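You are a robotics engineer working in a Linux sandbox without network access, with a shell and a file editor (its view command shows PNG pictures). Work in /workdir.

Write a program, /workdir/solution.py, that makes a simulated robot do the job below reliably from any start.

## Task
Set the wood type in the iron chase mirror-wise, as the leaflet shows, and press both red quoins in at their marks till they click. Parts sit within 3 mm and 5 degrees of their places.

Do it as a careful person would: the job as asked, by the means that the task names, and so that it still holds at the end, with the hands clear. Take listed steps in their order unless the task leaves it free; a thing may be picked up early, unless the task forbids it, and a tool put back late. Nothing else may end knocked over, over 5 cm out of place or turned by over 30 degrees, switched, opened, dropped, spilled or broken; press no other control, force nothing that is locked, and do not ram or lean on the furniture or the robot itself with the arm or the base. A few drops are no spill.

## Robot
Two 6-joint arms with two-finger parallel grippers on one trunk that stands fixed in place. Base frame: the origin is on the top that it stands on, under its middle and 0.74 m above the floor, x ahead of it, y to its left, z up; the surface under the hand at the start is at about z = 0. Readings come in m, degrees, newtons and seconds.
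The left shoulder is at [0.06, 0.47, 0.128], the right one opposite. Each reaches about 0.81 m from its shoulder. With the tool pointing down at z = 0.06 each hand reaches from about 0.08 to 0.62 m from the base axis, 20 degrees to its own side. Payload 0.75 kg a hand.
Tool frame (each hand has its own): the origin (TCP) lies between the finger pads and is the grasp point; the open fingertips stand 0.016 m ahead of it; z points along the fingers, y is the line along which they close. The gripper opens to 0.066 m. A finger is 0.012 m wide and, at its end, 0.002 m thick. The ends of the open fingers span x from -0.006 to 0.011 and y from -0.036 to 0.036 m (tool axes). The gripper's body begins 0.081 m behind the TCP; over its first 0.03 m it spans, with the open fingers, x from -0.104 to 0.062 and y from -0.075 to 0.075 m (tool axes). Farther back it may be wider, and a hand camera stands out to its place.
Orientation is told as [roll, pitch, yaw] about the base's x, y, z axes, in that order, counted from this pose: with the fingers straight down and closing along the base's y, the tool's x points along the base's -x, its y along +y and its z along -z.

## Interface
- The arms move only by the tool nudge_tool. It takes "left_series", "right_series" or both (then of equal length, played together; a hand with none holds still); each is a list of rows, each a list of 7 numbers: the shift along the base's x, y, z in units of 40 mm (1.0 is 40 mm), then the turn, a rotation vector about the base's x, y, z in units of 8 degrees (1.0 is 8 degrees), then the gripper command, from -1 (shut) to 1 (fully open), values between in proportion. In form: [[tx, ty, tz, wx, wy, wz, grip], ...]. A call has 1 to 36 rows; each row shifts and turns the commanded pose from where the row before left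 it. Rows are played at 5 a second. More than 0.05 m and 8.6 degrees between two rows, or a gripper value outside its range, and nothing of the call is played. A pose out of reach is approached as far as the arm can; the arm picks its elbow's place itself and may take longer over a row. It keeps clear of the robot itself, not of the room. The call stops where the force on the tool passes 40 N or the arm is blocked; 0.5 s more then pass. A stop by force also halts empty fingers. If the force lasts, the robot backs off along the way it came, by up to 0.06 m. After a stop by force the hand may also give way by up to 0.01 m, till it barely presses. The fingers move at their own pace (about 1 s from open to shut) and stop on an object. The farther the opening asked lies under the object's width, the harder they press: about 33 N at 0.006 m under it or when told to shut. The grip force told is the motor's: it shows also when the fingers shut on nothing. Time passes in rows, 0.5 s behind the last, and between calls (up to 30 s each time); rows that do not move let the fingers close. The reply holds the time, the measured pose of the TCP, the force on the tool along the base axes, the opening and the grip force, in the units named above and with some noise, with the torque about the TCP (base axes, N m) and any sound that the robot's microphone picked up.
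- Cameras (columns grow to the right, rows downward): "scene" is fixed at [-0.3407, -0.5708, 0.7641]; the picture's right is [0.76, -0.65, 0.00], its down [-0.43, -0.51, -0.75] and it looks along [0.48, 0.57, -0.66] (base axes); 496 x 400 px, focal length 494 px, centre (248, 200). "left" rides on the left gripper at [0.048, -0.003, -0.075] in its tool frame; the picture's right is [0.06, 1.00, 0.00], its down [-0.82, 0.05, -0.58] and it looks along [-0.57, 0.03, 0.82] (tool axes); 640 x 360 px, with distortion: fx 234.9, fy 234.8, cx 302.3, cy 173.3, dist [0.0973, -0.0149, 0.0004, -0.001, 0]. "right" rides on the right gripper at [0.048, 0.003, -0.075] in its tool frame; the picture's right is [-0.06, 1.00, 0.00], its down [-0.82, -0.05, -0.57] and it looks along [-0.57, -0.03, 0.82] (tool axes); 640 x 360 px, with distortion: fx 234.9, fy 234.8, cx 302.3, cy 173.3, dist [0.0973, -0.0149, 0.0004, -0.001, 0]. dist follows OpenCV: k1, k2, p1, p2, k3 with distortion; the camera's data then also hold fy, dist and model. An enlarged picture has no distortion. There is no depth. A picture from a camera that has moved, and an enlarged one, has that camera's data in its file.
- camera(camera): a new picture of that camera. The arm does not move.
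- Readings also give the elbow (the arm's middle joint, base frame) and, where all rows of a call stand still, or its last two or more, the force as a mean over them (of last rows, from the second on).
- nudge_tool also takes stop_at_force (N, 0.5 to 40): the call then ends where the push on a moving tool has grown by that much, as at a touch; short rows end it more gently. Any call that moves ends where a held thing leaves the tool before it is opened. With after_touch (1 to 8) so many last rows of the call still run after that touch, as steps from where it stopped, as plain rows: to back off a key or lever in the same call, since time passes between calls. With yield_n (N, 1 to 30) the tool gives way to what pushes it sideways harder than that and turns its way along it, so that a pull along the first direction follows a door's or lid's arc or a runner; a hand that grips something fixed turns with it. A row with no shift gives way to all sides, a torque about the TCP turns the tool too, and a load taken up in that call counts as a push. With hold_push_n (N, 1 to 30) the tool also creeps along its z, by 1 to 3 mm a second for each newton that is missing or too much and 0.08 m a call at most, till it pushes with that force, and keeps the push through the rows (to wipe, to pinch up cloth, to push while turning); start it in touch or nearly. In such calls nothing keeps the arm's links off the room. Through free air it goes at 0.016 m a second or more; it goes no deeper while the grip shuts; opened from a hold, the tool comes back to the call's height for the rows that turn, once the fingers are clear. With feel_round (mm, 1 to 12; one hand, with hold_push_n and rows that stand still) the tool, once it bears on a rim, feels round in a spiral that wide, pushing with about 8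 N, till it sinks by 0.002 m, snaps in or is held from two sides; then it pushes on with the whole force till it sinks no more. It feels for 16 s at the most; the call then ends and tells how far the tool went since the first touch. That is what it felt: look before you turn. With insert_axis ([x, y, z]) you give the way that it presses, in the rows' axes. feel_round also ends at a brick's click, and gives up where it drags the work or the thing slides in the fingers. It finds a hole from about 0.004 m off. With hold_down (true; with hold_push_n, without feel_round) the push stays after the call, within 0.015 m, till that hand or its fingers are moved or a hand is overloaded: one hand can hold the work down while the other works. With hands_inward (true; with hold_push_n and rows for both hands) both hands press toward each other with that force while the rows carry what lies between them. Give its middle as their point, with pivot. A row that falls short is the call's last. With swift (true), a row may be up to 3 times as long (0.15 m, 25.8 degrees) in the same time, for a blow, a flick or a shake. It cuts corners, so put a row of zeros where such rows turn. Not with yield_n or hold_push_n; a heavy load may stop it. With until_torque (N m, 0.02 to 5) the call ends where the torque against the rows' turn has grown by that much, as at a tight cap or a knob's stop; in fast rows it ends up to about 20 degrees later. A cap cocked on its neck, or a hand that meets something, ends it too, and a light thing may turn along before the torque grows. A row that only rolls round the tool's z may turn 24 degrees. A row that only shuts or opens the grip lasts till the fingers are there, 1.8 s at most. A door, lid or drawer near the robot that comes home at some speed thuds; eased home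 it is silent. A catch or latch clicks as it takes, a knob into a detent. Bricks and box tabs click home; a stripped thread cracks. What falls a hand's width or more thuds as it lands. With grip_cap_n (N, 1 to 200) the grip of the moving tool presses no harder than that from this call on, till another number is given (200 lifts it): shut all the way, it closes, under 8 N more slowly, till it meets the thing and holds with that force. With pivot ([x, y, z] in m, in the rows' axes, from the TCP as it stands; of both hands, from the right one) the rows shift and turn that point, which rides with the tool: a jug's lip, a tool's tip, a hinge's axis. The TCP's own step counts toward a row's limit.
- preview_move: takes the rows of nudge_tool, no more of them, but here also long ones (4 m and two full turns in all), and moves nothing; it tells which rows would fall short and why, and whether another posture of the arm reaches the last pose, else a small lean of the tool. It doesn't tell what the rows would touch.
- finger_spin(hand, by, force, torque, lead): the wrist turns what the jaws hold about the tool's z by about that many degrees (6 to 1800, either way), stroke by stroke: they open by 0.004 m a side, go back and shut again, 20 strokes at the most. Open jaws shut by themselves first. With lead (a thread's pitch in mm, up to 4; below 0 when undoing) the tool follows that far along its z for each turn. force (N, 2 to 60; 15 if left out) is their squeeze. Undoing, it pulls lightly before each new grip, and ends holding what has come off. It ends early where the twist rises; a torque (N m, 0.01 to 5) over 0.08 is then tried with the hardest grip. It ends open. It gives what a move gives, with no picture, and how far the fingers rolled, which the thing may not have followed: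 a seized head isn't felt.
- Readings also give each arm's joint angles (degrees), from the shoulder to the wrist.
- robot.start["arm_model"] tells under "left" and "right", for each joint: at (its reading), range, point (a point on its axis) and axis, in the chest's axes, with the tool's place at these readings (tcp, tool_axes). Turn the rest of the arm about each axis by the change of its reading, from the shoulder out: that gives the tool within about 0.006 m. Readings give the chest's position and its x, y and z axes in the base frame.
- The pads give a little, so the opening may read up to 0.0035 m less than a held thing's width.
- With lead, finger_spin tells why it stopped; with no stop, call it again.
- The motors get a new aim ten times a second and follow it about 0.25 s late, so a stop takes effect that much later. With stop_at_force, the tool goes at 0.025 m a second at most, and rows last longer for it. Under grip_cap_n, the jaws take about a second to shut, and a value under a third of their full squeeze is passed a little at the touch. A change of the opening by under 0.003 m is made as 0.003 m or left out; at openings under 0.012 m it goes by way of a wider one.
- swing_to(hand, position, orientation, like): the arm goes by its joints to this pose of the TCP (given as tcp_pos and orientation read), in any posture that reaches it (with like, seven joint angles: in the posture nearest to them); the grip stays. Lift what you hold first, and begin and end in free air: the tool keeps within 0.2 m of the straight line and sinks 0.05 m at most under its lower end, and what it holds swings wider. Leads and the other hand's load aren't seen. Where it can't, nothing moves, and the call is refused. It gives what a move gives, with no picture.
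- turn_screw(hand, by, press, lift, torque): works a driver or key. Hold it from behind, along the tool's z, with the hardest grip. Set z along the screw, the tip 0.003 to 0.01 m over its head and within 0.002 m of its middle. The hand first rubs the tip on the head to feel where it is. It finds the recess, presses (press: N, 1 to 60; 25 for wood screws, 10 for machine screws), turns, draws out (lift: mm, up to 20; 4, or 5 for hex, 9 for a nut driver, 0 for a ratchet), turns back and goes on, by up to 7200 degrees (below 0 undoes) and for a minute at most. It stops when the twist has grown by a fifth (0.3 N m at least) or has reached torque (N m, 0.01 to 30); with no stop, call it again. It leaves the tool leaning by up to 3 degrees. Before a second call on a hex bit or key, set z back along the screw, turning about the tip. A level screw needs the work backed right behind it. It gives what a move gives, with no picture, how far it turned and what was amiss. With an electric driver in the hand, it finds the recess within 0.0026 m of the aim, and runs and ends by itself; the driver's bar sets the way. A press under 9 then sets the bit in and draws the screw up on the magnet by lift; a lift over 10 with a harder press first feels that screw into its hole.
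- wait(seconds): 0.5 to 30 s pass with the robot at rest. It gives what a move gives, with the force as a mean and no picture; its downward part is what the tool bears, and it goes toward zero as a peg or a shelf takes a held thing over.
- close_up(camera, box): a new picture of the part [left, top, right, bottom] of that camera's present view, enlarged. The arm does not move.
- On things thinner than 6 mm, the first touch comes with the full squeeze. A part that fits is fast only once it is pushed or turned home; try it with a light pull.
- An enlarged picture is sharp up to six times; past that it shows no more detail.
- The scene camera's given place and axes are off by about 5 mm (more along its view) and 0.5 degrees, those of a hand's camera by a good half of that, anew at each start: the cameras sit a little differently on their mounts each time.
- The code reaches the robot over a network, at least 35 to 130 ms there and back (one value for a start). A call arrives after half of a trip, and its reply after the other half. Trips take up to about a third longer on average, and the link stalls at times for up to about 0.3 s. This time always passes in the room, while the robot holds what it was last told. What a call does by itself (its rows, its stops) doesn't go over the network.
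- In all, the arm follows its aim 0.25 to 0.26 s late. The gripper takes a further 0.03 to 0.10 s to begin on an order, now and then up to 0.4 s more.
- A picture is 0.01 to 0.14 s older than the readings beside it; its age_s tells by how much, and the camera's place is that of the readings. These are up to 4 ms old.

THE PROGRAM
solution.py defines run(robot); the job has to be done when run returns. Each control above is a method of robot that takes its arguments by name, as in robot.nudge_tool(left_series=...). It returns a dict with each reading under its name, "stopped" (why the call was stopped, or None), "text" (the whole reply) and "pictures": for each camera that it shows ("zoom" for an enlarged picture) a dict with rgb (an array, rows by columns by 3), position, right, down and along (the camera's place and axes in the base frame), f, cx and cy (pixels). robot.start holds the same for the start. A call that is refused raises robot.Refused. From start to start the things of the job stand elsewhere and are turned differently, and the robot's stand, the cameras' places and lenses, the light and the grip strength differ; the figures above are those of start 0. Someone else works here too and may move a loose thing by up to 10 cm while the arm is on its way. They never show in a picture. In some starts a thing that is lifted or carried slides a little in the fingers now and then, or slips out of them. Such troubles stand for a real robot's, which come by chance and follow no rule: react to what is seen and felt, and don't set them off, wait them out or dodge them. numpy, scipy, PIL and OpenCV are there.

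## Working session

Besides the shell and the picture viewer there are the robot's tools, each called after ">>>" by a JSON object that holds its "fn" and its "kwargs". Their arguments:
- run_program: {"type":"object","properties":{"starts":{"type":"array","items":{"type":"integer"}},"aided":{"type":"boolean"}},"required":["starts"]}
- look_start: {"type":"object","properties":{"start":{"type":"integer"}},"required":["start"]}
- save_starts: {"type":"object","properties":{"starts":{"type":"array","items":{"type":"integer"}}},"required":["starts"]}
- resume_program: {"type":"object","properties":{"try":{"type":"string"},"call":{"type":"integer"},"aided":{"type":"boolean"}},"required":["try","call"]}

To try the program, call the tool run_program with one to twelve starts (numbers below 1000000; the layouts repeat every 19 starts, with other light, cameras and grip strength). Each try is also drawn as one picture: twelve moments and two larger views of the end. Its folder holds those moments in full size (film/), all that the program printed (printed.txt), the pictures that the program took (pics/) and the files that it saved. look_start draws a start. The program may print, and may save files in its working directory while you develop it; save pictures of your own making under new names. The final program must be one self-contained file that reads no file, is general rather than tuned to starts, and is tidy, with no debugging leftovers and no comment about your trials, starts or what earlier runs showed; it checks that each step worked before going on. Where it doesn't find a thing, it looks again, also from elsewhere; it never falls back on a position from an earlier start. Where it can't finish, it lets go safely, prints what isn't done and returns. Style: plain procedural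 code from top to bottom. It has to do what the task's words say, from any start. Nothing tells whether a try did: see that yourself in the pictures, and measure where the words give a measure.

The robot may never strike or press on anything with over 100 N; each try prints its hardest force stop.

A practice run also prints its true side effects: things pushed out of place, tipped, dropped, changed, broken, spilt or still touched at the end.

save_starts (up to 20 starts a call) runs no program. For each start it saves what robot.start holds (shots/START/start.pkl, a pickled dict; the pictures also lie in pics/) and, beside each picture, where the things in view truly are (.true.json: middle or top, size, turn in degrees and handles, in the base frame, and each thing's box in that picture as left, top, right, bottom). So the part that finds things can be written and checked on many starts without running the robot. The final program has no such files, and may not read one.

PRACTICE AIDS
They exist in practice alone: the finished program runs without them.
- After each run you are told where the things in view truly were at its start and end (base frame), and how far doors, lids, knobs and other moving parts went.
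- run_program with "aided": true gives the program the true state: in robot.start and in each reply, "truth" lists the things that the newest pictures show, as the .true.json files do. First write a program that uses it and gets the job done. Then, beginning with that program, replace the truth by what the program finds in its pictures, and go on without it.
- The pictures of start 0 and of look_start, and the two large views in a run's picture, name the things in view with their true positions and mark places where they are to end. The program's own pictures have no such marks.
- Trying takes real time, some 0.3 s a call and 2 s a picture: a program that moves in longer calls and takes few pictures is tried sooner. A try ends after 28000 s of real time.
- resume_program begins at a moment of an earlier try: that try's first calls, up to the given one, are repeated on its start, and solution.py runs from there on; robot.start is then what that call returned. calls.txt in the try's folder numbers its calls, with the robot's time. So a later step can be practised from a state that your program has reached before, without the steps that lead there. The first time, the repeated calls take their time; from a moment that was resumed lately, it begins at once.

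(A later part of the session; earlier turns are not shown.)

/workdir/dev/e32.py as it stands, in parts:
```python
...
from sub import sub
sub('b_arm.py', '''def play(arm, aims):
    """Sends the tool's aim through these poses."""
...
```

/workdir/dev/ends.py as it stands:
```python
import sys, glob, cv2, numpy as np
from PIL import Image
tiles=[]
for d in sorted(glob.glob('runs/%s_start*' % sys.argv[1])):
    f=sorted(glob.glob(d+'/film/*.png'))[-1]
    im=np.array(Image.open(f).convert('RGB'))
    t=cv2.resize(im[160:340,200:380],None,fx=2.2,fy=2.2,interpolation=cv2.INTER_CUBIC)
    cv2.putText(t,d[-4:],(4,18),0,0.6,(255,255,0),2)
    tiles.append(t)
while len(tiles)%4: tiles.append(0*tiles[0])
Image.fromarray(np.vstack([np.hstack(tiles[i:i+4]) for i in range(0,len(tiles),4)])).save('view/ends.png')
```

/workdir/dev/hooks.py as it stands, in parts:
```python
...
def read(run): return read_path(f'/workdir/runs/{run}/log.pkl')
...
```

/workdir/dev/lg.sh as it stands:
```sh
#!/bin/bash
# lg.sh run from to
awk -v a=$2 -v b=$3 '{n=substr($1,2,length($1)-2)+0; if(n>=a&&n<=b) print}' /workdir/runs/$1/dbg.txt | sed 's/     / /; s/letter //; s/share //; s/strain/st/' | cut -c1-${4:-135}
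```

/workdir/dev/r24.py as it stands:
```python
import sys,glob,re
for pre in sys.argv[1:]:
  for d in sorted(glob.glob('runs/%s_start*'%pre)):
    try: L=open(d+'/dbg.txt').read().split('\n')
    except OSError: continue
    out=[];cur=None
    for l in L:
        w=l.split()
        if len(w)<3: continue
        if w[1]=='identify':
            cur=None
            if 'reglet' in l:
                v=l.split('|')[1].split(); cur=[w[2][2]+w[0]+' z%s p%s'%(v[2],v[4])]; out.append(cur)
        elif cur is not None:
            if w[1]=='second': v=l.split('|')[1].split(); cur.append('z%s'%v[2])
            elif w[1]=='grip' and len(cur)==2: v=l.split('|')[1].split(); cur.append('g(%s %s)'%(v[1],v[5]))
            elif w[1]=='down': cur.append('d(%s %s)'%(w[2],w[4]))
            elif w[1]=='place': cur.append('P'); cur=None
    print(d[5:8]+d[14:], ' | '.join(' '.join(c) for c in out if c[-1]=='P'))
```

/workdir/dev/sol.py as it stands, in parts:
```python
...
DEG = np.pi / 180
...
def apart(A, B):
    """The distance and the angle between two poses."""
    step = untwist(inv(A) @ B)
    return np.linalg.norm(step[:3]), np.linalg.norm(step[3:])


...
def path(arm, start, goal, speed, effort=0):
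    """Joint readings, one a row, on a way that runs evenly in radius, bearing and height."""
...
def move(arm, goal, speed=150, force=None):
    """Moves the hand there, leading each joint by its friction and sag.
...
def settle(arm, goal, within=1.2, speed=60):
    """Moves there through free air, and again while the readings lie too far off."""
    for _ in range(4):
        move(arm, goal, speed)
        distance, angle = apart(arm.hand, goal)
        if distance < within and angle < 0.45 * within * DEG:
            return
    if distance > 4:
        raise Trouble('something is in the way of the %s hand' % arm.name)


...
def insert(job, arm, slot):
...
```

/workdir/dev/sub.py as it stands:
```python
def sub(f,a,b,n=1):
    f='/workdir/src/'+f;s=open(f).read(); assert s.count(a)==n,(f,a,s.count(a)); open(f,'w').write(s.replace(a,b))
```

```bash
cd /workdir; grep -E "cost|Trouble|END" runs/053_start6030/dbg.txt | cut -c1-170; python3 - <<'E'
import sys;sys.path.insert(0,'dev')
import hooks
L=hooks.read('053_start6030')
f=next(i for i,(n,k,r) in enumerate(L) if 'out of reach' in r.get('text',''))
for i in range(f-2,f+4): print(i,L[i][0],L[i][2].get('right_tcp_pos'),'reach' in L[i][2]['text'])
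E
```

```text
[649] quoin 100.3 -127.8 8.0 100.3 42.4 -100.3 right cost 13.4 grip 0.0 0.0 11.0 81.7 -0.0 -160.4 via 160.7 233.9 0.0 0.0 0.0 58.7 t 2
[661] !! Trouble: the right arm was stopped: out of reach
[669] quoin 480.9 100.8 8.1 11.6 88.8 -12.0 left cost 39.4 grip 0.0 0.0 11.0 61.5 -80.2 -80.2 via 116.5 -57.2 8.0 33.1 85.5 -33.1 t 30
[706] quoin 116.0 -57.3 8.0 33.1 85.5 -33.1 right cost 12.9 grip 0.0 0.0 11.0 81.7 -0.0 -160.4 via 447.1 73.0 0.0 0.0 0.0 80.4 t 57
[727] quoin 446.1 73.5 0.0 0.0 0.0 80.4 left cost 0.2 grip 0.0 0.0 14.0 0.0 0.0 0.0  t 85
[742] !! Trouble: LAID DOWN
[742] quoin 151.0 151.5 -0.2 0.3 0.7 -99.4 left cost 0.1 grip 0.0 0.0 14.0 0.0 0.0 0.0  t 105
[769] quoin 190.1 -222.8 8.0 -30.4 86.2 30.4 right cost 13.6 grip 0.0 0.0 11.0 94.0 -0.0 -153.5 via 134.1 -98.1 0.0 0.0 0.0 35.6 t 143
[788] quoin 133.5 -98.5 0.0 0.0 0.0 35.6 right cost 0.1 grip 0.0 0.0 14.0 0.0 0.0 0.0  t 166
[815] END & -0.3 0.3 0.0 0.1 | wide spacer -0.4 0.2 0.0 -0.0 | S -0.3 0.1 0.0 0.1 | T -0.1 0.1 0.0 0.1 | O -0.1 -0.3 0.0 0.1 | P -0.1 -0.3 0.0 -0.0 | thin reglet -0.4 -0.
[815] END narrow spacer -1.0 -0.2 0.0 0.3 | S -1.1 0.0 0.0 -0.0 | T -0.9 0.2 0.0 -0.1 | N -0.6 -0.2 0.0 0.3 | I -0.6 -0.1 0.0 0.1 | R -0.6 -0.1 0.0 0.3 | P -0.6 -0.3 0.0 
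[815] END thick reglet -1.2 0.0 0.0 -0.1
[815] END quoin 0.0 0.0 0.0 0.0 | quoin 0.0 -0.0 0.0 0.0
12 nudge_tool [0.0857, -0.1511, 0.0628] False
13 close_up None False
14 nudge_tool [0.1035, -0.0291, 0.0636] True
15 nudge_tool [0.0864, -0.1448, 0.0654] False
16 nudge_tool [0.2052, -0.1957, 0.0784] False
17 camera None False
```

```bash
cd /workdir; dev/lg.sh 051_start6025 408 432 140; dev/lg.sh 049_start6007 110 126 140; python3 dev/r24.py 051 | tail -8; python3 dev/ends.py 051
```

```text
[408] chase  0.83 n 299 st 0.3 | 0.0 -0.4 -0.8 0.0 -0.0 0.2
[409] place N 0.81 n 432 st 4.9 | -18.0 1.7 0.8 0.1 0.1 -89.9
[409] I 242.8 253.5 0.0 -0.1 -0.0 -34.7 left cost 0.0 grip 0.0 0.0 11.0 0.0 0.0 180.0  t 1250
[413] identify I 0.83 n 296 st 0.3 | 241.9 253.2 0.6 0.1 0.1 -35.1
[415] second I 0.81 n 296 st 0.3 | 241.8 252.9 0.4 0.3 0.2 -35.0
[419] grip I 0.94 n 171 st 0.2 | moved -0.4 -0.0 -0.5 0.0 -0.2 -0.1 | grip 0.6 -0.0 11.1 0.3 0.0 -179.9 w 41.2
[421] grip I 0.96 n 170 st 0.1 | moved 0.1 0.1 0.2 0.0 0.1 0.0 | grip 0.6 0.1 10.9 0.1 0.1 -180.0 w 41.2
[422] chase  0.75 n 203 st 0.3 | -0.2 0.6 -0.4 -0.1 0.2 -0.1
[426] !! Trouble: something is in the way of the left hand
[430] grip I 0.97 n 173 st 0.0 | moved 0.1 -0.0 0.0 0.0 0.0 -0.0 | grip 0.7 0.0 10.9 0.1 0.1 -180.0 w 41.2
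[112] chase 286.5 1.6 12.0 0.0 0.0 0.1 [array([-0.2, -0.1,  0.2,  1.3, -0.5, -1. ]), array([-0.6, -0.3,  0.6,  1.1, -0.5, -1.1])] 17
[112] [('T', 30, -252), ('E', 230, -384), ('quoin', 384, -136), ('O', 258, -184), ('K', 306, -386), ('S', 258, 452), ('quoin', 433, 165), ('
[112] & 468.1 -54.9 0.6 0.0 -1.8 139.7 right cost 5.1 grip 0.0 0.0 11.8 0.0 20.0 0.0  t 849
[115] identify & 0.84 n 415 st 1.4 | 466.1 -56.4 -0.4 0.7 -0.0 139.9
[117] second & 0.88 n 414 st 0.7 | 466.5 -56.1 0.2 0.7 -0.1 139.9
[121] !! Trouble: something is in the way of the right hand
[122] & 466.1 -56.4 0.2 0.7 -0.0 139.9 right cost 5.9 grip 0.0 0.0 11.8 0.0 20.0 0.0  t 880
[125] identify & 0.84 n 416 st 0.1 | 466.1 -56.2 -0.5 0.9 -0.0 139.8
0516022 i[285] z-2.7 p0.0 z-2.9 g(0.4 -0.1) d(-2.2 -1.4) P | i[565] z-1.3 p0.1 z-1.4 g(-0.6 0.8) d(0.9 -0.4) P
0516023 i[268] z-1.0 p-0.0 z-1.2 g(0.2 -0.2) d(-1.1 -0.3) P | i[533] z-2.2 p-0.5 z-1.9 g(0.3 -0.4) d(0.2 -1.0) P
0516024 i[265] z0.8 p-0.8 z1.1 g(0.5 -0.1) d(-1.6 1.6) P | i[520] z0.5 p0.5 z0.7 g(-0.1 0.1) d(0.8 0.3) P
0516025 i[267] z-2.4 p0.5 z-2.1 g(-0.4 0.4) d(0.2 -1.3) P | i[555] z-0.4 p-0.7 z-0.3 g(-0.5 0.7) d(0.6 0.5) P
0516026 i[271] z-1.4 p-0.8 z-1.5 g(-0.1 0.0) d(-0.0 -1.0) P | i[554] z-1.8 p0.0 z-1.8 g(-0.2 0.6) d(-0.6 -0.3) P
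0516027 i[270] z-2.3 p-0.1 z-2.2 g(0.1 0.2) d(0.4 -0.5) P | i[521] z-0.2 p-0.5 z0.1 g(-0.2 0.7) d(2.0 -0.6) P
0516028 i[258] z-1.0 p0.0 z-0.6 g(0.3 0.2) d(-2.4 2.2) P | i[548] z-1.2 p-0.0 z-1.1 g(-0.1 0.1) d(-0.4 -0.1) P
0516030 i[312] z-0.3 p-0.3 z-0.4 g(0.2 0.2) d(-1.5 -0.5) P | i[590] z-1.0 p-0.6 z-1.3 g(0.3 -0.9) d(-0.1 0.6) P
```

View /workdir/view/ends.png

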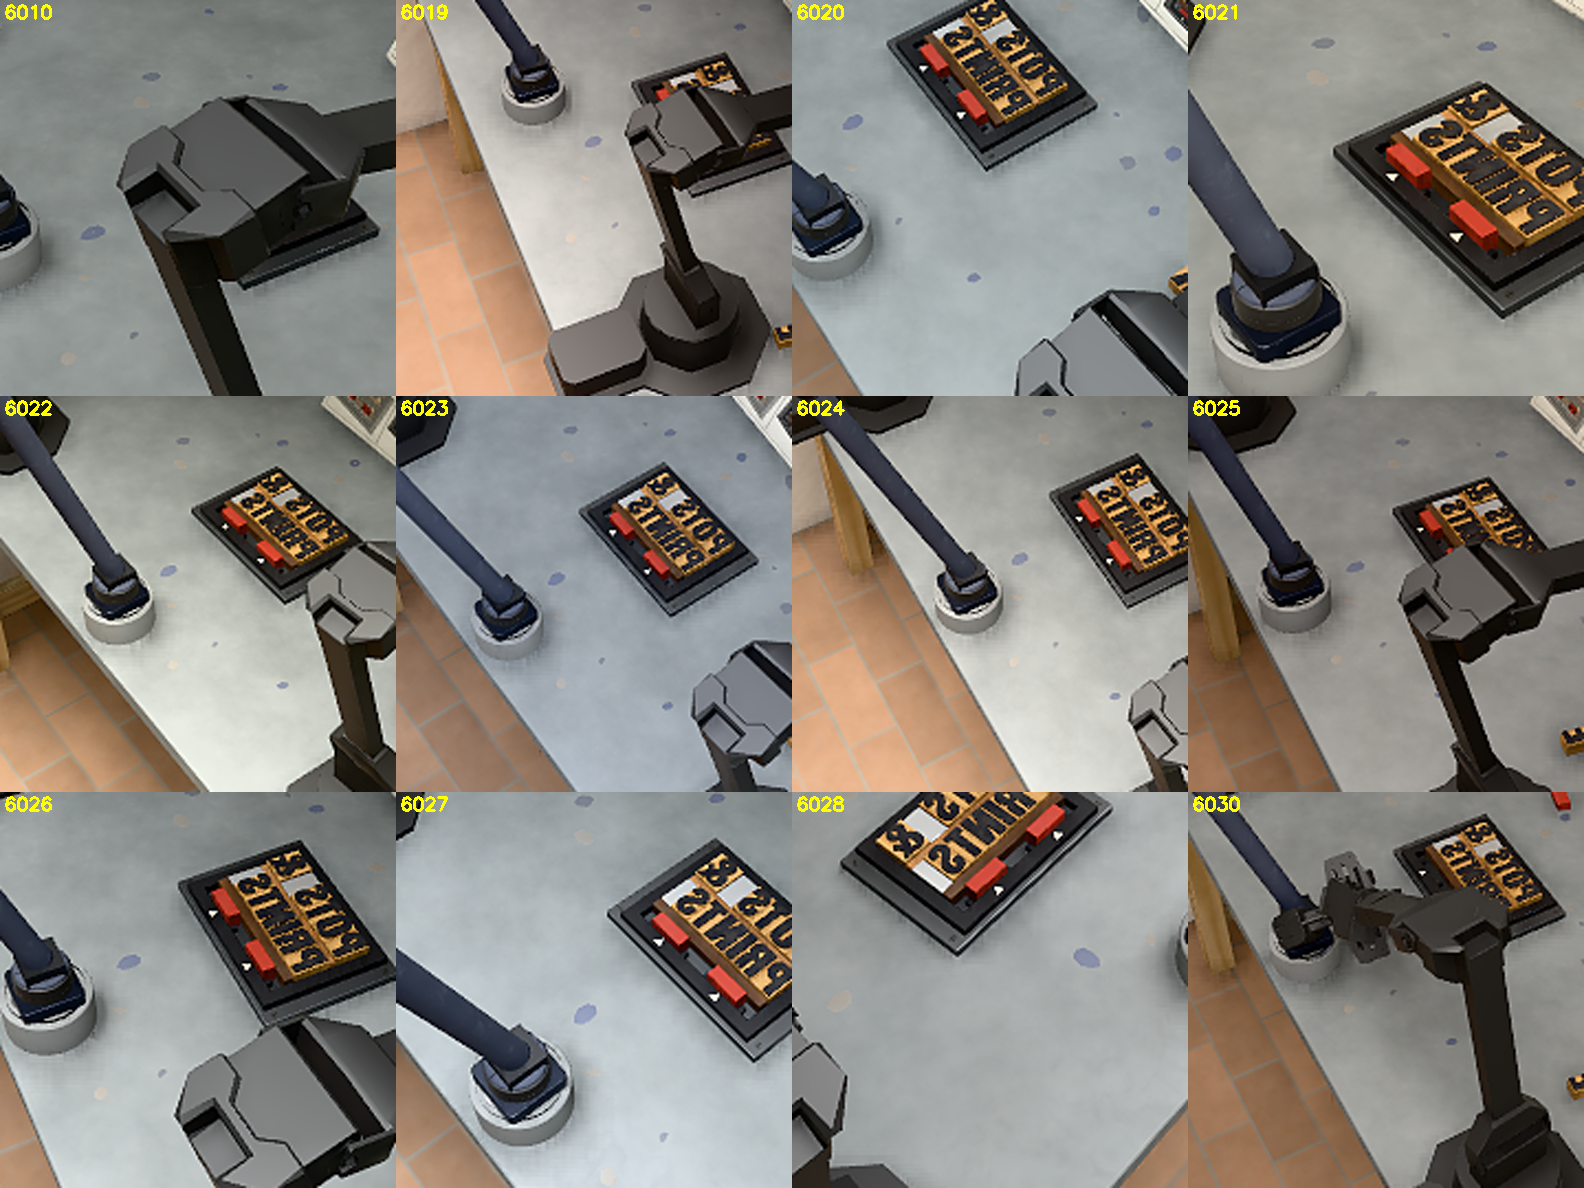

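```bash
cd /workdir; python3 - <<'E'
import sys;sys.path.insert(0,'dev')
import hooks,numpy as np
for run,a,rg in (('051_start6025','left',range(420,428)),('049_start6007','right',range(116,123))):
    L=hooks.read(run)
    for i in rg:
        n,k,r=L[i]
        if n=='nudge_tool':
            rows=np.array(k[a+'_series'])
            print(i,np.round(np.array(r[a+'_tcp_pos'])*1000,1),r[a+'_orientation'],r[a+'_wrist_force'],'rows',len(rows),(rows[:,:3].sum(0)*40).round(1),(rows[:,3:6].sum(0)*8).round(1),r.get('heard'))
        else: print(i,n)
E
grep -h "in the way" runs/0[345]*/printed.txt | wc -l
```

```text
420 [267.9 -25.4  74.4] [-0.7, 0.1, -92.0] [2.9, -7.3, 0.9] rows 16 [  23.1 -278.7   13.5] [ -1.6  -0.5 -55.2] None
421 close_up
422 camera
423 [267.3 -26.1  62.9] [-0.9, 0.1, -91.9] [2.6, -6.4, 0.7] rows 5 [  0.5  -0.6 -11.1] [-0.1  0.1  0. ] None
424 [268.1 -26.9  66.9] [-0.8, 0.2, -92.0] [-1.0, -0.1, -0.1] rows 5 [0.9 0.9 0.4] [ 0.2 -0.   0. ] None
425 [267.9 -26.3  63.1] [-0.8, 0.1, -91.9] [-3.1, 8.0, -3.5] rows 5 [-0.  -0.6 -0.1] [-0.2 -0.   0.1] None
426 [268.4 -27.5  68.4] [-0.7, -0.1, -92.0] [-2.1, 6.7, -1.7] rows 5 [-0.5  0.4  0.1] [ 0.2  0.1 -0.1] None
427 [268.5 -26.8  78.8] [-0.5, -0.2, -92.0] [-3.5, 10.1, -4.3] rows 6 [ 0.8 -0.3 13.3] [-0.2 -0.3  0.1] None
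116 [463.1 -53.   51.1] [0.2, -20.4, -40.9] [-7.5, -11.3, -3.2] rows 6 [ -0.2  -0.1 -25.7] [-1.   0.8  0.2] None
117 close_up
118 [463.9 -52.5  27.8] [0.1, -20.6, -40.6] [9.0, 11.9, 1.4] rows 7 [  2.2  -0.3 -19.7] [ 0.1 -0.1 -0. ] None
119 [462.8 -52.4  27.6] [0.0, -20.3, -40.6] [6.0, 8.0, 0.7] rows 5 [-1.   0.1  0.2] [0.  0.3 0.1] None
120 [463.7 -53.2  28.2] [-0.1, -20.6, -40.4] [9.5, 13.4, 0.1] rows 5 [ 0.5 -0.4  0.3] [-0.1 -0.2  0. ] None
121 [463.2 -52.2  34. ] [0.5, -20.3, -40.8] [-7.9, -11.1, -2.3] rows 5 [-0.6  0.8  0.4] [ 0.3  0.1 -0.1] None
122 [462.4 -52.6  77.6] [0.4, -20.1, -40.9] [0.9, 1.4, -0.3] rows 10 [-2.  -1.2 47.9] [ 0.2  0.  -0.1] None
6
```

```bash
cd /workdir; python3 - <<'E'
import sys; sys.path.insert(0,'dev')
from sub import sub
sub('b_arm.py', '''    for _ in range(4):
        move(arm, goal, speed)
        distance, angle = apart(arm.hand, goal)
        if distance < within and angle < 0.45 * within * DEG:
''', '''    for leeway in within * np.array([1, 1.1, 1.4, 1.7, 2]):
        move(arm, goal, speed)
        distance, angle = apart(arm.hand, goal)
        if distance < leeway and angle < 0.45 * leeway * DEG:
''')
E
dev/build.sh dev/t4.py; awk 'length>120' dev/sol.py; rm -rf src_v10; cp -r src src_v10
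```

```text
(no output)
```

>>> {"fn": "run_program", "kwargs": {"starts": [6029,6031,6032,6033,6034,6035,6036,6037,6038,6039,6040,6049]}}

```text
start 6029: the program ran to its end; ended at 1316 s after 671 calls; force stops 0; side effects: none; picture: runs/054_start6029/film.png
truly, at the start (base frame, m): letter p block middle [0.458, -0.266, 0.012], turned -179.0 degrees; letter o block middle [0.176, 0.303, 0.012], turned -3.0 degrees; letter t block middle [0.252, -0.237, 0.012], turned -179.0 degrees; letter s block middle [0.446, 0.303, 0.012], turned 95.0 degrees; wide spacer middle [0.413, 0.37, 0.008], turned -107.0 degrees; ampersand block middle [0.069, -0.199, 0.012], turned -66.0 degrees; thin reglet middle [0.428, 0.182, 0.008], turned 63.0 degrees; letter p block middle [0.109, -0.092, 0.012], turned 138.0 degrees; letter r block middle [0.451, -0.346, 0.012], turned -142.0 degrees; letter i block middle [0.365, 0.298, 0.012], turned 78.0 degrees; letter n block middle [0.165, -0.266, 0.012], turned 104.0 degrees; letter t block middle [0.096, 0.257, 0.012], turned 26.0 degrees; letter s block middle [0.163, -0.175, 0.012], turned 61.0 degrees; narrow spacer middle [0.319, 0.369, 0.008], turned -131.0 degrees; thick reglet middle [0.338, -0.294, 0.008], turned -76.0 degrees; wedge quoin middle [0.433, -0.048, 0.008], turned -132.0 degrees
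truly, at the end (base frame, m): letter p block middle [0.325, -0.122, 0.024], turned -90.0 degrees; letter o block middle [0.325, -0.092, 0.024], turned 90.0 degrees; letter t block middle [0.325, -0.064, 0.024], turned -90.0 degrees; letter s block middle [0.274, 0.007, 0.024], turned -90.0 degrees; wide spacer middle [0.325, -0.013, 0.02], turned 90.0 degrees; ampersand block middle [0.325, 0.018, 0.024], turned -90.0 degrees; thin reglet middle [0.3, -0.05, 0.02], turned 90.0 degrees; letter p block middle [0.274, -0.122, 0.024], turned -90.0 degrees; letter r block middle [0.274, -0.093, 0.024], turned -90.0 degrees; letter i block middle [0.274, -0.071, 0.024], turned 90.0 degrees; letter n block middle [0.274, -0.048, 0.024], turned -90.0 degrees; letter t block middle [0.274, -0.019, 0.024], turned -90.0 degrees; letter s block middle [0.325, -0.039, 0.024], turned -90.0 degrees; narrow spacer middle [0.274, 0.028, 0.02], turned 90.0 degrees; thick reglet middle [0.247, -0.05, 0.02], turned 90.0 degrees; wedge quoin middle [0.232, -0.005, 0.023], turned -90.0 degrees
[352] Trouble: the letter T is not where it was
[671] The forme is set, and both quoins have clicked home.

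start 6031: the program ran to its end; ended at 1131 s after 577 calls; force stops 0; side effects: none; picture: runs/054_start6031/film.png
truly, at the start (base frame, m): letter p block middle [0.268, -0.215, 0.012], turned 152.0 degrees; letter o block middle [0.328, 0.3, 0.012], turned 130.0 degrees; letter t block middle [0.384, -0.184, 0.012], turned -60.0 degrees; letter s block middle [0.158, 0.315, 0.012], turned -119.0 degrees; wide spacer middle [0.032, 0.276, 0.008], turned -137.0 degrees; ampersand block middle [0.111, -0.129, 0.012], turned 51.0 degrees; thin reglet middle [0.185, 0.215, 0.008], turned -17.0 degrees; letter p block middle [0.458, 0.118, 0.012], turned -16.0 degrees; letter i block middle [0.317, 0.202, 0.012], turned -82.0 degrees; letter n block middle [0.461, -0.22, 0.012], turned -104.0 degrees; letter t block middle [0.22, 0.382, 0.012], turned -86.0 degrees; letter s block middle [0.388, -0.276, 0.012], turned 159.0 degrees; narrow spacer middle [0.392, 0.191, 0.008], turned -87.0 degrees; thick reglet middle [0.473, -0.013, 0.008], turned 95.0 degrees; wedge quoin middle [0.393, 0.116, 0.008], turned -86.0 degrees; wedge quoin middle [0.406, -0.094, 0.011], turned -98.0 degrees
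truly, at the end (base frame, m): letter p block middle [0.325, -0.072, 0.024], turned -90.0 degrees; letter o block middle [0.325, -0.042, 0.024], turned -90.0 degrees; letter t block middle [0.325, -0.014, 0.024], turned -90.0 degrees; letter s block middle [0.274, 0.057, 0.024], turned -90.0 degrees; wide spacer middle [0.325, 0.038, 0.02], turned -90.0 degrees; ampersand block middle [0.325, 0.068, 0.024], turned -90.0 degrees; thin reglet middle [0.3, 0.0, 0.02], turned -90.0 degrees; letter p block middle [0.274, -0.072, 0.024], turned -90.0 degrees; letter r block middle [0.274, -0.043, 0.024], turned -90.0 degrees; letter i block middle [0.274, -0.021, 0.024], turned 90.0 degrees; letter n block middle [0.274, 0.002, 0.024], turned -90.0 degrees; letter t block middle [0.274, 0.031, 0.024], turned -90.0 degrees; letter s block middle [0.325, 0.012, 0.024], turned -90.0 degrees; narrow spacer middle [0.274, 0.078, 0.02], turned -90.0 degrees; thick reglet middle [0.472, -0.013, 0.008], turned 95.0 degrees; wedge quoin middle [0.393, 0.116, 0.008], turned -86.0 degrees
ght arm
[574] Trouble: a place is out of the reach of the right arm
[574] Trouble: a place is out of the reach of the right arm
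[574] Trouble: a place is out of the reach of the right arm
[574] Trouble: a place is out of the reach of the right arm
[574] Trouble: a place is out of the reach of the right arm
[574] Trouble: a place is out of the reach of the right arm
[574] Trouble: a place is out of the reach of the right arm
[574] Trouble: a place is out of the reach of the right arm
[574] Trouble: a place is out of the reach of the right arm
[574] Trouble: a place is out of the reach of the right arm
[574] Trouble: a place is out of the reach of the right arm
[574] Trouble: a place is out of the reach of the right arm
[574] Trouble: a place is out of the reach of the right arm
[574] Trouble: a place is out of the reach of the right arm
[574] Trouble: a place is out of the reach of the right arm
[574] Trouble: a place is out of the reach of the right arm
[574] Trouble: a place is out of the reach of the right arm
[574] Trouble: a place is out of the reach of the right arm
[574] Trouble: a place is out of the reach of the right arm
[574] Trouble: a place is out of the reach of the right arm
[574] Trouble: a place is out of the reach of the right arm
[574] Trouble: a place is out of the reach of the right arm
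[574] Trouble: a place is out of the reach of the right arm
[574] Trouble: a place is out of the reach of the right arm
[574] Trouble: a place is out of the reach of the right arm
[574] Trouble: a place is out of the reach of the right arm
[574] Trouble: a place is out of the reach of the right arm
[574] Trouble: a place is out of the reach of the right arm
[574] Trouble: a place is out of the reach of the right arm
[574] Trouble: a place is out of the reach of the right arm
[574] Trouble: a place is out of the reach of the right arm
[574] Trouble: a place is out of the reach of the right arm
[574] Trouble: a place is out of the reach of the right arm
[574] Trouble: a place is out of the reach of the right arm
[574] Trouble: a place is out of the reach of the right arm
[574] Trouble: a place is out of the reach of the right arm
[577] Trouble: a place is out of the reach of the right arm
[577] Trouble: a place is out of the reach of the right arm
[577] Not done: the thick reglet is not in its place; the quoin is not in its place; the quoin is not in its place; 0 of the 2 quoins clicked home. The last trouble: a place is out of the reach of the right arm.

start 6032: the program ran to its end; ended at 1487 s after 797 calls; force stops 1, the hardest at 40 N; side effects: none; picture: runs/054_start6032/film.png
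truly, at the start (base frame, m): letter p block middle [0.47, -0.204, 0.012], turned 119.0 degrees; letter o block middle [0.132, -0.094, 0.012], turned 89.0 degrees; letter t block middle [0.197, -0.422, 0.012], turned 80.0 degrees; letter s block middle [0.341, 0.128, 0.012], turned -98.0 degrees; wide spacer middle [0.228, 0.226, 0.008], turned -39.0 degrees; ampersand block middle [0.128, -0.219, 0.012], turned 158.0 degrees; thin reglet middle [0.324, 0.172, 0.008], turned -175.0 degrees; letter p block middle [0.201, 0.094, 0.012], turned 128.0 degrees; letter r block middle [0.333, -0.306, 0.012], turned 85.0 degrees; letter i block middle [0.103, 0.335, 0.012], turned -25.0 degrees; letter n block middle [0.217, -0.311, 0.012], turned 9.0 degrees; letter t block middle [0.488, 0.134, 0.012], turned -24.0 degrees; letter s block middle [0.047, -0.256, 0.012], turned 150.0 degrees; narrow spacer middle [0.279, 0.341, 0.008], turned -28.0 degrees; thick reglet middle [0.439, -0.417, 0.008], turned -18.0 degrees; wedge quoin middle [0.482, -0.113, 0.008], turned 102.0 degrees
truly, at the end (base frame, m): letter p block middle [0.325, -0.172, 0.024], turned -90.0 degrees; letter o block middle [0.325, -0.142, 0.024], turned 90.0 degrees; letter t block middle [0.274, -0.069, 0.024], turned -90.0 degrees; letter s block middle [0.325, -0.088, 0.024], turned -90.0 degrees; wide spacer middle [0.325, -0.062, 0.02], turned -90.0 degrees; ampersand block middle [0.325, -0.032, 0.024], turned -90.0 degrees; thin reglet middle [0.3, -0.1, 0.02], turned -90.0 degrees; letter p block middle [0.274, -0.172, 0.024], turned -90.0 degrees; letter r block middle [0.274, -0.143, 0.024], turned -90.0 degrees; letter i block middle [0.274, -0.121, 0.024], turned 90.0 degrees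; letter n block middle [0.274, -0.098, 0.024], turned -90.0 degrees; letter t block middle [0.325, -0.114, 0.024], turned -90.0 degrees; letter s block middle [0.274, -0.043, 0.024], turned -90.0 degrees; narrow spacer middle [0.274, -0.022, 0.02], turned -90.0 degrees; thick reglet middle [0.247, -0.1, 0.02], turned 90.0 degrees; wedge quoin middle [0.232, -0.055, 0.023], turned 90.0 degrees
[115] Trouble: the letter & is not where it was
[703] Trouble: the right arm was stopped: stopped in row 8 (right hand): the force on the tool passed its limit at 40 N (the readings are from after the stop); the commanded pose is now the measured one
[797] The forme is set, and both quoins have clicked home.

start 6033: the program ran to its end; ended at 1352 s after 717 calls; force stops 0; side effects: none; picture: runs/054_start6033/film.png
truly, at the start (base frame, m): letter p block middle [0.324, -0.28, 0.012], turned -153.0 degrees; letter o block middle [0.165, -0.068, 0.012], turned -50.0 degrees; letter t block middle [0.435, -0.332, 0.012], turned -107.0 degrees; letter s block middle [0.265, 0.248, 0.012], turned -113.0 degrees; wide spacer middle [0.125, 0.212, 0.008], turned -64.0 degrees; ampersand block middle [0.145, -0.135, 0.012], turned 16.0 degrees; thin reglet middle [0.364, 0.327, 0.008], turned 81.0 degrees; letter p block middle [0.149, 0.332, 0.012], turned 145.0 degrees; letter r block middle [0.023, -0.147, 0.012], turned 0.0 degrees; letter i block middle [0.157, 0.001, 0.012], turned -32.0 degrees; letter n block middle [0.445, 0.032, 0.012], turned -52.0 degrees; letter t block middle [0.42, 0.285, 0.012], turned -155.0 degrees; letter s block middle [0.056, -0.325, 0.012], turned -44.0 degrees; narrow spacer middle [0.259, 0.387, 0.008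], turned -9.0 degrees; thick reglet middle [0.396, -0.165, 0.008], turned -162.0 degrees; wedge quoin middle [0.382, 0.159, 0.008], turned -99.0 degrees
truly, at the end (base frame, m): letter p block middle [0.325, -0.072, 0.024], turned -90.0 degrees; letter o block middle [0.325, -0.042, 0.024], turned -90.0 degrees; letter t block middle [0.274, 0.031, 0.024], turned -90.0 degrees; letter s block middle [0.325, 0.012, 0.024], turned -90.0 degrees; wide spacer middle [0.325, 0.038, 0.02], turned -90.0 degrees; ampersand block middle [0.325, 0.068, 0.024], turned -90.0 degrees; thin reglet middle [0.3, 0.0, 0.02], turned -90.0 degrees; letter p block middle [0.274, -0.072, 0.024], turned -90.0 degrees; letter r block middle [0.274, -0.043, 0.024], turned -90.0 degrees; letter i block middle [0.274, -0.021, 0.024], turned 90.0 degrees; letter n block middle [0.274, 0.002, 0.024], turned -90.0 degrees; letter t block middle [0.325, -0.014, 0.024], turned -90.0 degrees; letter s block middle [0.274, 0.057, 0.024], turned -90.0 degrees; narrow spacer middle [0.274, 0.078, 0.02], turned -90.0 degrees; thick reglet middle [0.247, 0.0, 0.02], turned -90.0 degrees; wedge quoin middle [0.232, -0.045, 0.023], turned -90.0 degrees
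[341] Trouble: something is in the way of the right hand
[717] The forme is set, and both quoins have clicked home.

start 6034: the program ran to its end; ended at 1547 s after 861 calls; force stops 1, the hardest at 40 N; side effects: none; picture: runs/054_start6034/film.png
truly, at the start (base frame, m): letter p block middle [0.079, -0.274, 0.012], turned -81.0 degrees; letter o block middle [0.361, 0.14, 0.012], turned 6.0 degrees; letter t block middle [0.313, -0.296, 0.012], turned -27.0 degrees; letter s block middle [0.434, 0.073, 0.012], turned 49.0 degrees; wide spacer middle [0.079, -0.031, 0.008], turned -152.0 degrees; ampersand block middle [0.374, -0.386, 0.012], turned 105.0 degrees; thin reglet middle [0.156, 0.276, 0.008], turned -42.0 degrees; letter p block middle [0.23, 0.073, 0.012], turned -52.0 degrees; letter r block middle [0.151, -0.192, 0.012], turned 7.0 degrees; letter i block middle [0.081, -0.112, 0.012], turned 155.0 degrees; letter n block middle [0.441, -0.366, 0.012], turned -7.0 degrees; letter t block middle [0.255, 0.156, 0.012], turned 115.0 degrees; letter s block middle [0.384, -0.281, 0.012], turned -153.0 degrees; narrow spacer middle [0.082, 0.053, 0.008], turned -31.0 degrees; thick reglet middle [0.555, -0.39, 0.008], turned -71.0 degrees; wedge quoin middle [0.44, -0.119, 0.008], turned 131.0 degrees
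truly, at the end (base frame, m): letter p block middle [0.274, -0.172, 0.024], turned -90.0 degrees; letter o block middle [0.325, -0.142, 0.024], turned -90.0 degrees; letter t block middle [0.325, -0.114, 0.024], turned -90.0 degrees; letter s block middle [0.274, -0.043, 0.024], turned -90.0 degrees; wide spacer middle [0.325, -0.062, 0.02], turned -90.0 degrees; ampersand block middle [0.325, -0.032, 0.024], turned -90.0 degrees; thin reglet middle [0.3, -0.1, 0.02], turned -90.0 degrees; letter p block middle [0.325, -0.172, 0.024], turned -90.0 degrees; letter r block middle [0.274, -0.143, 0.024], turned -90.0 degrees; letter i block middle [0.274, -0.121, 0.024], turned -90.0 degrees; letter n block middle [0.274, -0.098, 0.024], turned -90.0 degrees; letter t block middle [0.274, -0.069, 0.024], turned -90.0 degrees; letter s block middle [0.325, -0.088, 0.024], turned -90.0 degrees; narrow spacer middle [0.274, -0.022, 0.02], turned 90.0 degrees; thick reglet middle [0.247, -0.1, 0.02], turned 90.0 degrees; wedge quoin middle [0.232, -0.055, 0.023], turned 90.0 degrees
[200] Trouble: the letter S is no longer below the hand
[204] Trouble: the letter S is not where it was
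[731] Trouble: the right arm was stopped: stopped in row 5 (right hand): the force on the tool passed its limit at 40 N (the readings are from after the stop); the commanded pose is now the measured one
[861] The forme is set, and both quoins have clicked home.

start 6035: the program ran to its end; ended at 1414 s after 740 calls; force stops 0; side effects: none; picture: runs/054_start6035/film.png
truly, at the start (base frame, m): letter p block middle [0.273, -0.315, 0.012], turned -15.0 degrees; letter o block middle [0.434, 0.303, 0.012], turned 132.0 degrees; letter t block middle [0.411, -0.386, 0.012], turned -51.0 degrees; letter s block middle [0.263, 0.196, 0.012], turned 146.0 degrees; wide spacer middle [0.208, 0.252, 0.008], turned 11.0 degrees; ampersand block middle [0.1, -0.104, 0.012], turned -147.0 degrees; thin reglet middle [0.399, 0.214, 0.008], turned 29.0 degrees; letter p block middle [0.192, 0.102, 0.012], turned -142.0 degrees; letter r block middle [0.351, -0.311, 0.012], turned 116.0 degrees; letter i block middle [0.252, 0.107, 0.012], turned -172.0 degrees; letter n block middle [0.195, -0.296, 0.012], turned 120.0 degrees; letter t block middle [0.344, 0.094, 0.012], turned -92.0 degrees; letter s block middle [0.12, -0.348, 0.012], turned -28.0 degrees; narrow spacer middle [0.128, 0.052, 0.008], turned 10.0 degrees; thick reglet middle [0.48, -0.33, 0.008], turned 179.0 degrees; wedge quoin middle [0.405, 0.058, 0.008], turned 64.0 degrees
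truly, at the end (base frame, m): letter p block middle [0.325, -0.172, 0.024], turned -90.0 degrees; letter o block middle [0.325, -0.142, 0.024], turned -90.0 degrees; letter t block middle [0.274, -0.069, 0.024], turned -90.0 degrees; letter s block middle [0.325, -0.088, 0.024], turned -90.0 degrees; wide spacer middle [0.325, -0.062, 0.02], turned 90.0 degrees; ampersand block middle [0.325, -0.032, 0.024], turned -90.0 degrees; thin reglet middle [0.3, -0.099, 0.02], turned 90.0 degrees; letter p block middle [0.274, -0.172, 0.024], turned -90.0 degrees; letter r block middle [0.274, -0.143, 0.024], turned -90.0 degrees; letter i block middle [0.274, -0.121, 0.024], turned -90.0 degrees; letter n block middle [0.274, -0.098, 0.024], turned -90.0 degrees; letter t block middle [0.325, -0.114, 0.024], turned -90.0 degrees; letter s block middle [0.274, -0.043, 0.024], turned -90.0 degrees; narrow spacer middle [0.274, -0.022, 0.02], turned 90.0 degrees; thick reglet middle [0.247, -0.1, 0.02], turned -90.0 degrees; wedge quoin middle [0.232, -0.055, 0.023], turned 90.0 degrees
[740] The forme is set, and both quoins have clicked home.

start 6036: the program ran to its end; ended at 1373 s after 717 calls; force stops 0; side effects: none; picture: runs/054_start6036/film.png
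truly, at the start (base frame, m): letter p block middle [0.272, -0.323, 0.012], turned 4.0 degrees; letter o block middle [0.289, 0.399, 0.012], turned -164.0 degrees; letter t block middle [0.189, -0.184, 0.012], turned 108.0 degrees; letter s block middle [0.316, 0.327, 0.012], turned -59.0 degrees; wide spacer middle [0.37, 0.481, 0.008], turned -93.0 degrees; ampersand block middle [0.138, 0.043, 0.012], turned 108.0 degrees; thin reglet middle [0.093, 0.261, 0.008], turned -16.0 degrees; letter p block middle [0.137, 0.148, 0.012], turned 33.0 degrees; letter r block middle [0.123, -0.069, 0.012], turned -177.0 degrees; letter i block middle [0.208, 0.189, 0.012], turned -174.0 degrees; letter n block middle [0.312, -0.162, 0.012], turned -78.0 degrees; letter t block middle [0.035, 0.165, 0.012], turned 146.0 degrees; letter s block middle [0.169, -0.243, 0.012], turned 12.0 degrees; narrow spacer middle [0.43, 0.076, 0.008], turned 46.0 degrees; thick reglet middle [0.405, -0.303, 0.008], turned -159.0 degrees; wedge quoin middle [0.39, 0.178, 0.008], turned 36.0 degrees
truly, at the end (base frame, m): letter p block middle [0.325, -0.072, 0.024], turned -90.0 degrees; letter o block middle [0.325, -0.042, 0.024], turned -90.0 degrees; letter t block middle [0.325, -0.014, 0.024], turned -90.0 degrees; letter s block middle [0.274, 0.057, 0.024], turned -90.0 degrees; wide spacer middle [0.325, 0.037, 0.02], turned 90.0 degrees; ampersand block middle [0.325, 0.068, 0.024], turned -90.0 degrees; thin reglet middle [0.3, 0.0, 0.02], turned 90.0 degrees; letter p block middle [0.274, -0.072, 0.024], turned -90.0 degrees; letter r block middle [0.274, -0.044, 0.024], turned -90.0 degrees; letter i block middle [0.274, -0.022, 0.024], turned 90.0 degrees; letter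 n block middle [0.274, 0.002, 0.024], turned -90.0 degrees; letter t block middle [0.274, 0.031, 0.024], turned -90.0 degrees; letter s block middle [0.325, 0.011, 0.024], turned -90.0 degrees; narrow spacer middle [0.274, 0.078, 0.02], turned 90.0 degrees; thick reglet middle [0.247, 0.0, 0.02], turned -90.0 degrees; wedge quoin middle [0.232, -0.045, 0.023], turned -90.0 degrees
[311] Trouble: the narrow spacer is not where it was
[494] Trouble: something is in the way of the left hand
[717] The forme is set, and both quoins have clicked home.

start 6037: the program ran to its end; ended at 1450 s after 737 calls; force stops 0; side effects: none; picture: runs/054_start6037/film.png
truly, at the start (base frame, m): letter p block middle [0.143, 0.045, 0.012], turned -65.0 degrees; letter o block middle [0.042, 0.316, 0.012], turned 98.0 degrees; letter t block middle [0.257, -0.184, 0.012], turned -66.0 degrees; letter s block middle [0.386, 0.161, 0.012], turned 174.0 degrees; wide spacer middle [0.4, 0.399, 0.008], turned -10.0 degrees; ampersand block middle [0.136, -0.127, 0.012], turned 66.0 degrees; thin reglet middle [0.183, 0.335, 0.008], turned -131.0 degrees; letter p block middle [0.538, 0.256, 0.012], turned 152.0 degrees; letter r block middle [0.213, -0.274, 0.012], turned -143.0 degrees; letter i block middle [0.447, 0.21, 0.012], turned 61.0 degrees; letter n block middle [0.469, 0.033, 0.012], turned -4.0 degrees; letter s block middle [0.477, -0.378, 0.012], turned 81.0 degrees; narrow spacer middle [0.214, 0.212, 0.008], turned 32.0 degrees; thick reglet middle [0.384, -0.202, 0.008], turned -140.0 degrees; wedge quoin middle [0.388, 0.038, 0.008], turned -64.0 degrees; wedge quoin middle [0.427, -0.034, 0.008], turned -36.0 degrees
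truly, at the end (base frame, m): letter p block middle [0.325, -0.072, 0.024], turned -90.0 degrees; letter o block middle [0.325, -0.042, 0.024], turned -90.0 degrees; letter t block middle [0.325, -0.014, 0.024], turned -90.0 degrees; letter s block middle [0.325, 0.012, 0.024], turned -90.0 degrees; wide spacer middle [0.325, 0.038, 0.02], turned 90.0 degrees; ampersand block middle [0.325, 0.068, 0.024], turned -90.0 degrees; thin reglet middle [0.3, 0.0, 0.02], turned 90.0 degrees; letter p block middle [0.274, -0.072, 0.024], turned -90.0 degrees; letter r block middle [0.274, -0.043, 0.024], turned -90.0 degrees; letter i block middle [0.274, -0.021, 0.024], turned -90.0 degrees; letter n block middle [0.274, 0.002, 0.024], turned -90.0 degrees; letter t block middle [0.274, 0.031, 0.024], turned -90.0 degrees; letter s block middle [0.274, 0.057, 0.024], turned -90.0 degrees; narrow spacer middle [0.274, 0.078, 0.02], turned -90.0 degrees; thick reglet middle [0.247, 0.0, 0.02], turned -90.0 degrees; wedge quoin middle [0.232, -0.045, 0.023], turned 90.0 degrees
[386] Trouble: the letter N lies otherwise than thought
[418] Trouble: the letter I is no longer below the hand
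[422] Trouble: the letter I is not where it was
[737] The forme is set, and both quoins have clicked home.

start 6038: the program ran to its end; ended at 1368 s after 780 calls; force stops 0; side effects: none; picture: runs/054_start6038/film.png
truly, at the start (base frame, m): letter p block middle [0.071, -0.18, 0.012], turned 129.0 degrees; letter o block middle [0.352, 0.273, 0.012], turned 78.0 degrees; letter t block middle [0.381, -0.367, 0.012], turned 39.0 degrees; letter s block middle [0.057, 0.093, 0.012], turned -63.0 degrees; wide spacer middle [0.003, -0.107, 0.008], turned -127.0 degrees; ampersand block middle [0.293, -0.364, 0.012], turned 18.0 degrees; thin reglet middle [0.221, 0.157, 0.008], turned -1.0 degrees; letter p block middle [0.23, 0.279, 0.012], turned -24.0 degrees; letter r block middle [0.136, -0.355, 0.012], turned -78.0 degrees; letter i block middle [0.167, 0.091, 0.012], turned -21.0 degrees; letter n block middle [0.417, -0.506, 0.012], turned -56.0 degrees; letter t block middle [0.125, 0.249, 0.012], turned -114.0 degrees; letter s block middle [0.362, -0.304, 0.012], turned -78.0 degrees; narrow spacer middle [0.199, 0.21, 0.008], turned -57.0 degrees; thick reglet middle [0.37, -0.433, 0.008], turned 3.0 degrees; wedge quoin middle [0.404, -0.067, 0.008], turned -47.0 degrees
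truly, at the end (base frame, m): letter p block middle [0.275, -0.222, 0.024], turned -90.0 degrees; letter o block middle [0.275, -0.192, 0.024], turned 90.0 degrees; letter t block middle [0.275, -0.164, 0.024], turned -90.0 degrees; letter s block middle [0.224, -0.093, 0.024], turned -90.0 degrees; wide spacer middle [0.275, -0.112, 0.02], turned 90.0 degrees; ampersand block middle [0.275, -0.082, 0.024], turned -90.0 degrees; thin reglet middle [0.25, -0.15, 0.02], turned 90.0 degrees; letter p block middle [0.224, -0.222, 0.024], turned -90.0 degrees; letter r block middle [0.224, -0.193, 0.024], turned -90.0 degrees; letter i block middle [0.224, -0.171, 0.024], turned 90.0 degrees; letter n block middle [0.224, -0.148, 0.024], turned -90.0 degrees; letter t block middle [0.224, -0.119, 0.024], turned -90.0 degrees; letter s block middle [0.275, -0.138, 0.024], turned -90.0 degrees; narrow spacer middle [0.224, -0.072, 0.02], turned -90.0 degrees; thick reglet middle [0.197, -0.15, 0.02], turned 90.0 degrees; wedge quoin middle [0.182, -0.105, 0.023], turned 90.0 degrees
[115] Trouble: the letter & is not where it was
[429] Trouble: the letter N lies otherwise than thought
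[780] The forme is set, and both quoins have clicked home.

start 6039: the program ran to its end; ended at 1381 s after 735 calls; force stops 0; side effects: none; picture: runs/054_start6039/film.png
truly, at the start (base frame, m): letter p block middle [0.13, -0.197, 0.012], turned 88.0 degrees; letter o block middle [0.122, 0.1, 0.012], turned -49.0 degrees; letter t block middle [0.115, -0.305, 0.012], turned -69.0 degrees; letter s block middle [0.098, 0.327, 0.012], turned 110.0 degrees; wide spacer middle [0.447, 0.375, 0.008], turned 76.0 degrees; ampersand block middle [0.117, 0.196, 0.012], turned 128.0 degrees; thin reglet middle [0.292, 0.524, 0.008], turned 142.0 degrees; letter p block middle [0.455, 0.303, 0.012], turned 20.0 degrees; letter r block middle [0.409, -0.06, 0.012], turned -22.0 degrees; letter i block middle [0.318, -0.045, 0.012], turned -8.0 degrees; letter n block middle [0.117, -0.091, 0.012], turned 133.0 degrees; letter t block middle [0.334, 0.377, 0.012], turned 86.0 degrees; letter s block middle [0.216, -0.092, 0.012], turned -120.0 degrees; narrow spacer middle [0.298, 0.292, 0.008], turned -112.0 degrees; thick reglet middle [0.314, -0.167, 0.008], turned 70.0 degrees; wedge quoin middle [0.422, 0.229, 0.008], turned -176.0 degrees
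truly, at the end (base frame, m): letter p block middle [0.325, 0.028, 0.024], turned -90.0 degrees; letter o block middle [0.325, 0.058, 0.024], turned 90.0 degrees; letter t block middle [0.274, 0.131, 0.024], turned -90.0 degrees; letter s block middle [0.274, 0.156, 0.024], turned -90.0 degrees; wide spacer middle [0.325, 0.137, 0.02], turned -90.0 degrees; ampersand block middle [0.325, 0.168, 0.024], turned -90.0 degrees; thin reglet middle [0.3, 0.1, 0.02], turned -90.0 degrees; letter p block middle [0.274, 0.028, 0.024], turned -90.0 degrees; letter r block middle [0.274, 0.057, 0.024], turned -90.0 degrees; letter i block middle [0.274, 0.079, 0.024], turned 90.0 degrees; letter n block middle [0.274, 0.102, 0.024], turned -90.0 degrees; letter t block middle [0.325, 0.086, 0.024], turned -90.0 degrees; letter s block middle [0.325, 0.111, 0.024], turned -90.0 degrees; narrow spacer middle [0.274, 0.178, 0.02], turned -90.0 degrees; thick reglet middle [0.247, 0.1, 0.02], turned 90.0 degrees; wedge quoin middle [0.232, 0.055, 0.023], turned 90.0 degrees
[257] Trouble: the thin reglet is no longer below the hand
[261] Trouble: the thin reglet is not where it was
[735] The forme is set, and both quoins have clicked home.

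start 6040: the program ran to its end; ended at 1227 s after 644 calls; force stops 0; side effects: none; picture: runs/054_start6040/film.png
truly, at the start (base frame, m): letter p block middle [0.362, -0.17, 0.012], turned 151.0 degrees; letter o block middle [0.29, 0.303, 0.012], turned -13.0 degrees; letter t block middle [0.069, 0.125, 0.012], turned 49.0 degrees; letter s block middle [0.414, 0.402, 0.012], turned 37.0 degrees; wide spacer middle [0.311, 0.219, 0.008], turned 139.0 degrees; ampersand block middle [0.429, -0.205, 0.012], turned 170.0 degrees; thin reglet middle [0.171, 0.23, 0.008], turned 7.0 degrees; letter p block middle [0.193, 0.448, 0.012], turned -27.0 degrees; letter r block middle [0.274, -0.209, 0.012], turned 33.0 degrees; letter i block middle [0.122, 0.017, 0.012], turned -172.0 degrees; letter n block middle [0.292, -0.135, 0.012], turned -123.0 degrees; letter t block middle [0.186, 0.348, 0.012], turned -167.0 degrees; letter s block middle [0.08, -0.05, 0.012], turned -120.0 degrees; narrow spacer middle [0.043, 0.243, 0.008], turned -97.0 degrees; thick reglet middle [0.435, -0.033, 0.008], turned -93.0 degrees; wedge quoin middle [0.388, 0.072, 0.011], turned -105.0 degrees
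truly, at the end (base frame, m): letter p block middle [0.275, -0.022, 0.024], turned -90.0 degrees; letter o block middle [0.275, 0.008, 0.024], turned -90.0 degrees; letter t block middle [0.275, 0.036, 0.024], turned -90.0 degrees; letter s block middle [0.224, 0.107, 0.024], turned -90.0 degrees; wide spacer middle [0.275, 0.088, 0.02], turned 90.0 degrees; ampersand block middle [0.275, 0.118, 0.024], turned -90.0 degrees; thin reglet middle [0.25, 0.05, 0.02], turned -90.0 degrees; letter p block middle [0.224, -0.022, 0.024], turned -90.0 degrees; letter r block middle [0.224, 0.007, 0.024], turned -90.0 degrees; letter i block middle [0.224, 0.029, 0.024], turned 90.0 degrees; letter n block middle [0.224, 0.052, 0.024], turned -90.0 degrees; letter t block middle [0.224, 0.081, 0.024], turned -90.0 degrees; letter s block middle [0.275, 0.062, 0.024], turned -90.0 degrees; narrow spacer middle [0.224, 0.128, 0.02], turned -90.0 degrees; thick reglet middle [0.197, 0.05, 0.02], turned -90.0 degrees; wedge quoin middle [0.182, 0.095, 0.023], turned 90.0 degrees
[644] The forme is set, and both quoins have clicked home.

start 6049: the program ran to its end; ended at 1630 s after 851 calls; force stops 3, the hardest at 41 N; side effects: none; picture: runs/054_start6049/film.png
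truly, at the start (base frame, m): letter p block middle [0.06, -0.328, 0.012], turned -147.0 degrees; letter o block middle [0.33, 0.422, 0.012], turned 82.0 degrees; letter t block middle [0.085, -0.223, 0.012], turned 150.0 degrees; letter s block middle [0.336, 0.201, 0.012], turned -8.0 degrees; wide spacer middle [0.464, -0.028, 0.008], turned -72.0 degrees; ampersand block middle [0.122, -0.143, 0.012], turned 111.0 degrees; thin reglet middle [0.396, 0.339, 0.008], turned -92.0 degrees; letter p block middle [0.148, 0.372, 0.012], turned 16.0 degrees; letter r block middle [0.48, -0.199, 0.012], turned 143.0 degrees; letter i block middle [0.158, 0.014, 0.012], turned 3.0 degrees; letter n block middle [0.362, -0.237, 0.012], turned -4.0 degrees; letter t block middle [0.445, 0.237, 0.012], turned 148.0 degrees; letter s block middle [0.258, -0.256, 0.012], turned 171.0 degrees; narrow spacer middle [0.241, 0.247, 0.008], turned -70.0 degrees; thick reglet middle [0.36, -0.318, 0.008], turned -3.0 degrees; wedge quoin middle [0.494, 0.097, 0.008], turned 75.0 degrees
truly, at the end (base frame, m): letter p block middle [0.325, -0.072, 0.024], turned -90.0 degrees; letter o block middle [0.325, -0.042, 0.024], turned 90.0 degrees; letter t block middle [0.274, 0.031, 0.024], turned -90.0 degrees; letter s block middle [0.325, 0.012, 0.024], turned -90.0 degrees; wide spacer middle [0.325, 0.038, 0.02], turned -90.0 degrees; ampersand block middle [0.325, 0.068, 0.024], turned -90.0 degrees; thin reglet middle [0.3, 0.0, 0.02], turned 90.0 degrees; letter p block middle [0.274, -0.072, 0.024], turned -90.0 degrees; letter r block middle [0.274, -0.043, 0.024], turned -90.0 degrees; letter i block middle [0.274, -0.021, 0.024], turned -90.0 degrees; letter n block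 middle [0.274, 0.002, 0.024], turned -90.0 degrees; letter t block middle [0.325, -0.014, 0.024], turned -90.0 degrees; letter s block middle [0.274, 0.057, 0.024], turned -90.0 degrees; narrow spacer middle [0.274, 0.078, 0.02], turned -90.0 degrees; thick reglet middle [0.247, 0.0, 0.02], turned 90.0 degrees; wedge quoin middle [0.232, -0.045, 0.023], turned 90.0 degrees
[671] Trouble: the left arm was stopped: stopped in row 6 (left hand): the force on the tool passed its limit at 40 N (the readings are from after the stop); the commanded pose is now the measured one
[707] Trouble: the left arm was stopped: stopped in row 4 (left hand): the force on the tool passed its limit at 40 N (the readings are from after the stop); the commanded pose is now the measured one
[743] Trouble: the left arm was stopped: stopped in row 3 (left hand): the force on the tool passed its limit at 41 N (the readings are from after the stop); the commanded pose is now the measured one
[851] The forme is set, and both quoins have clicked home.
```

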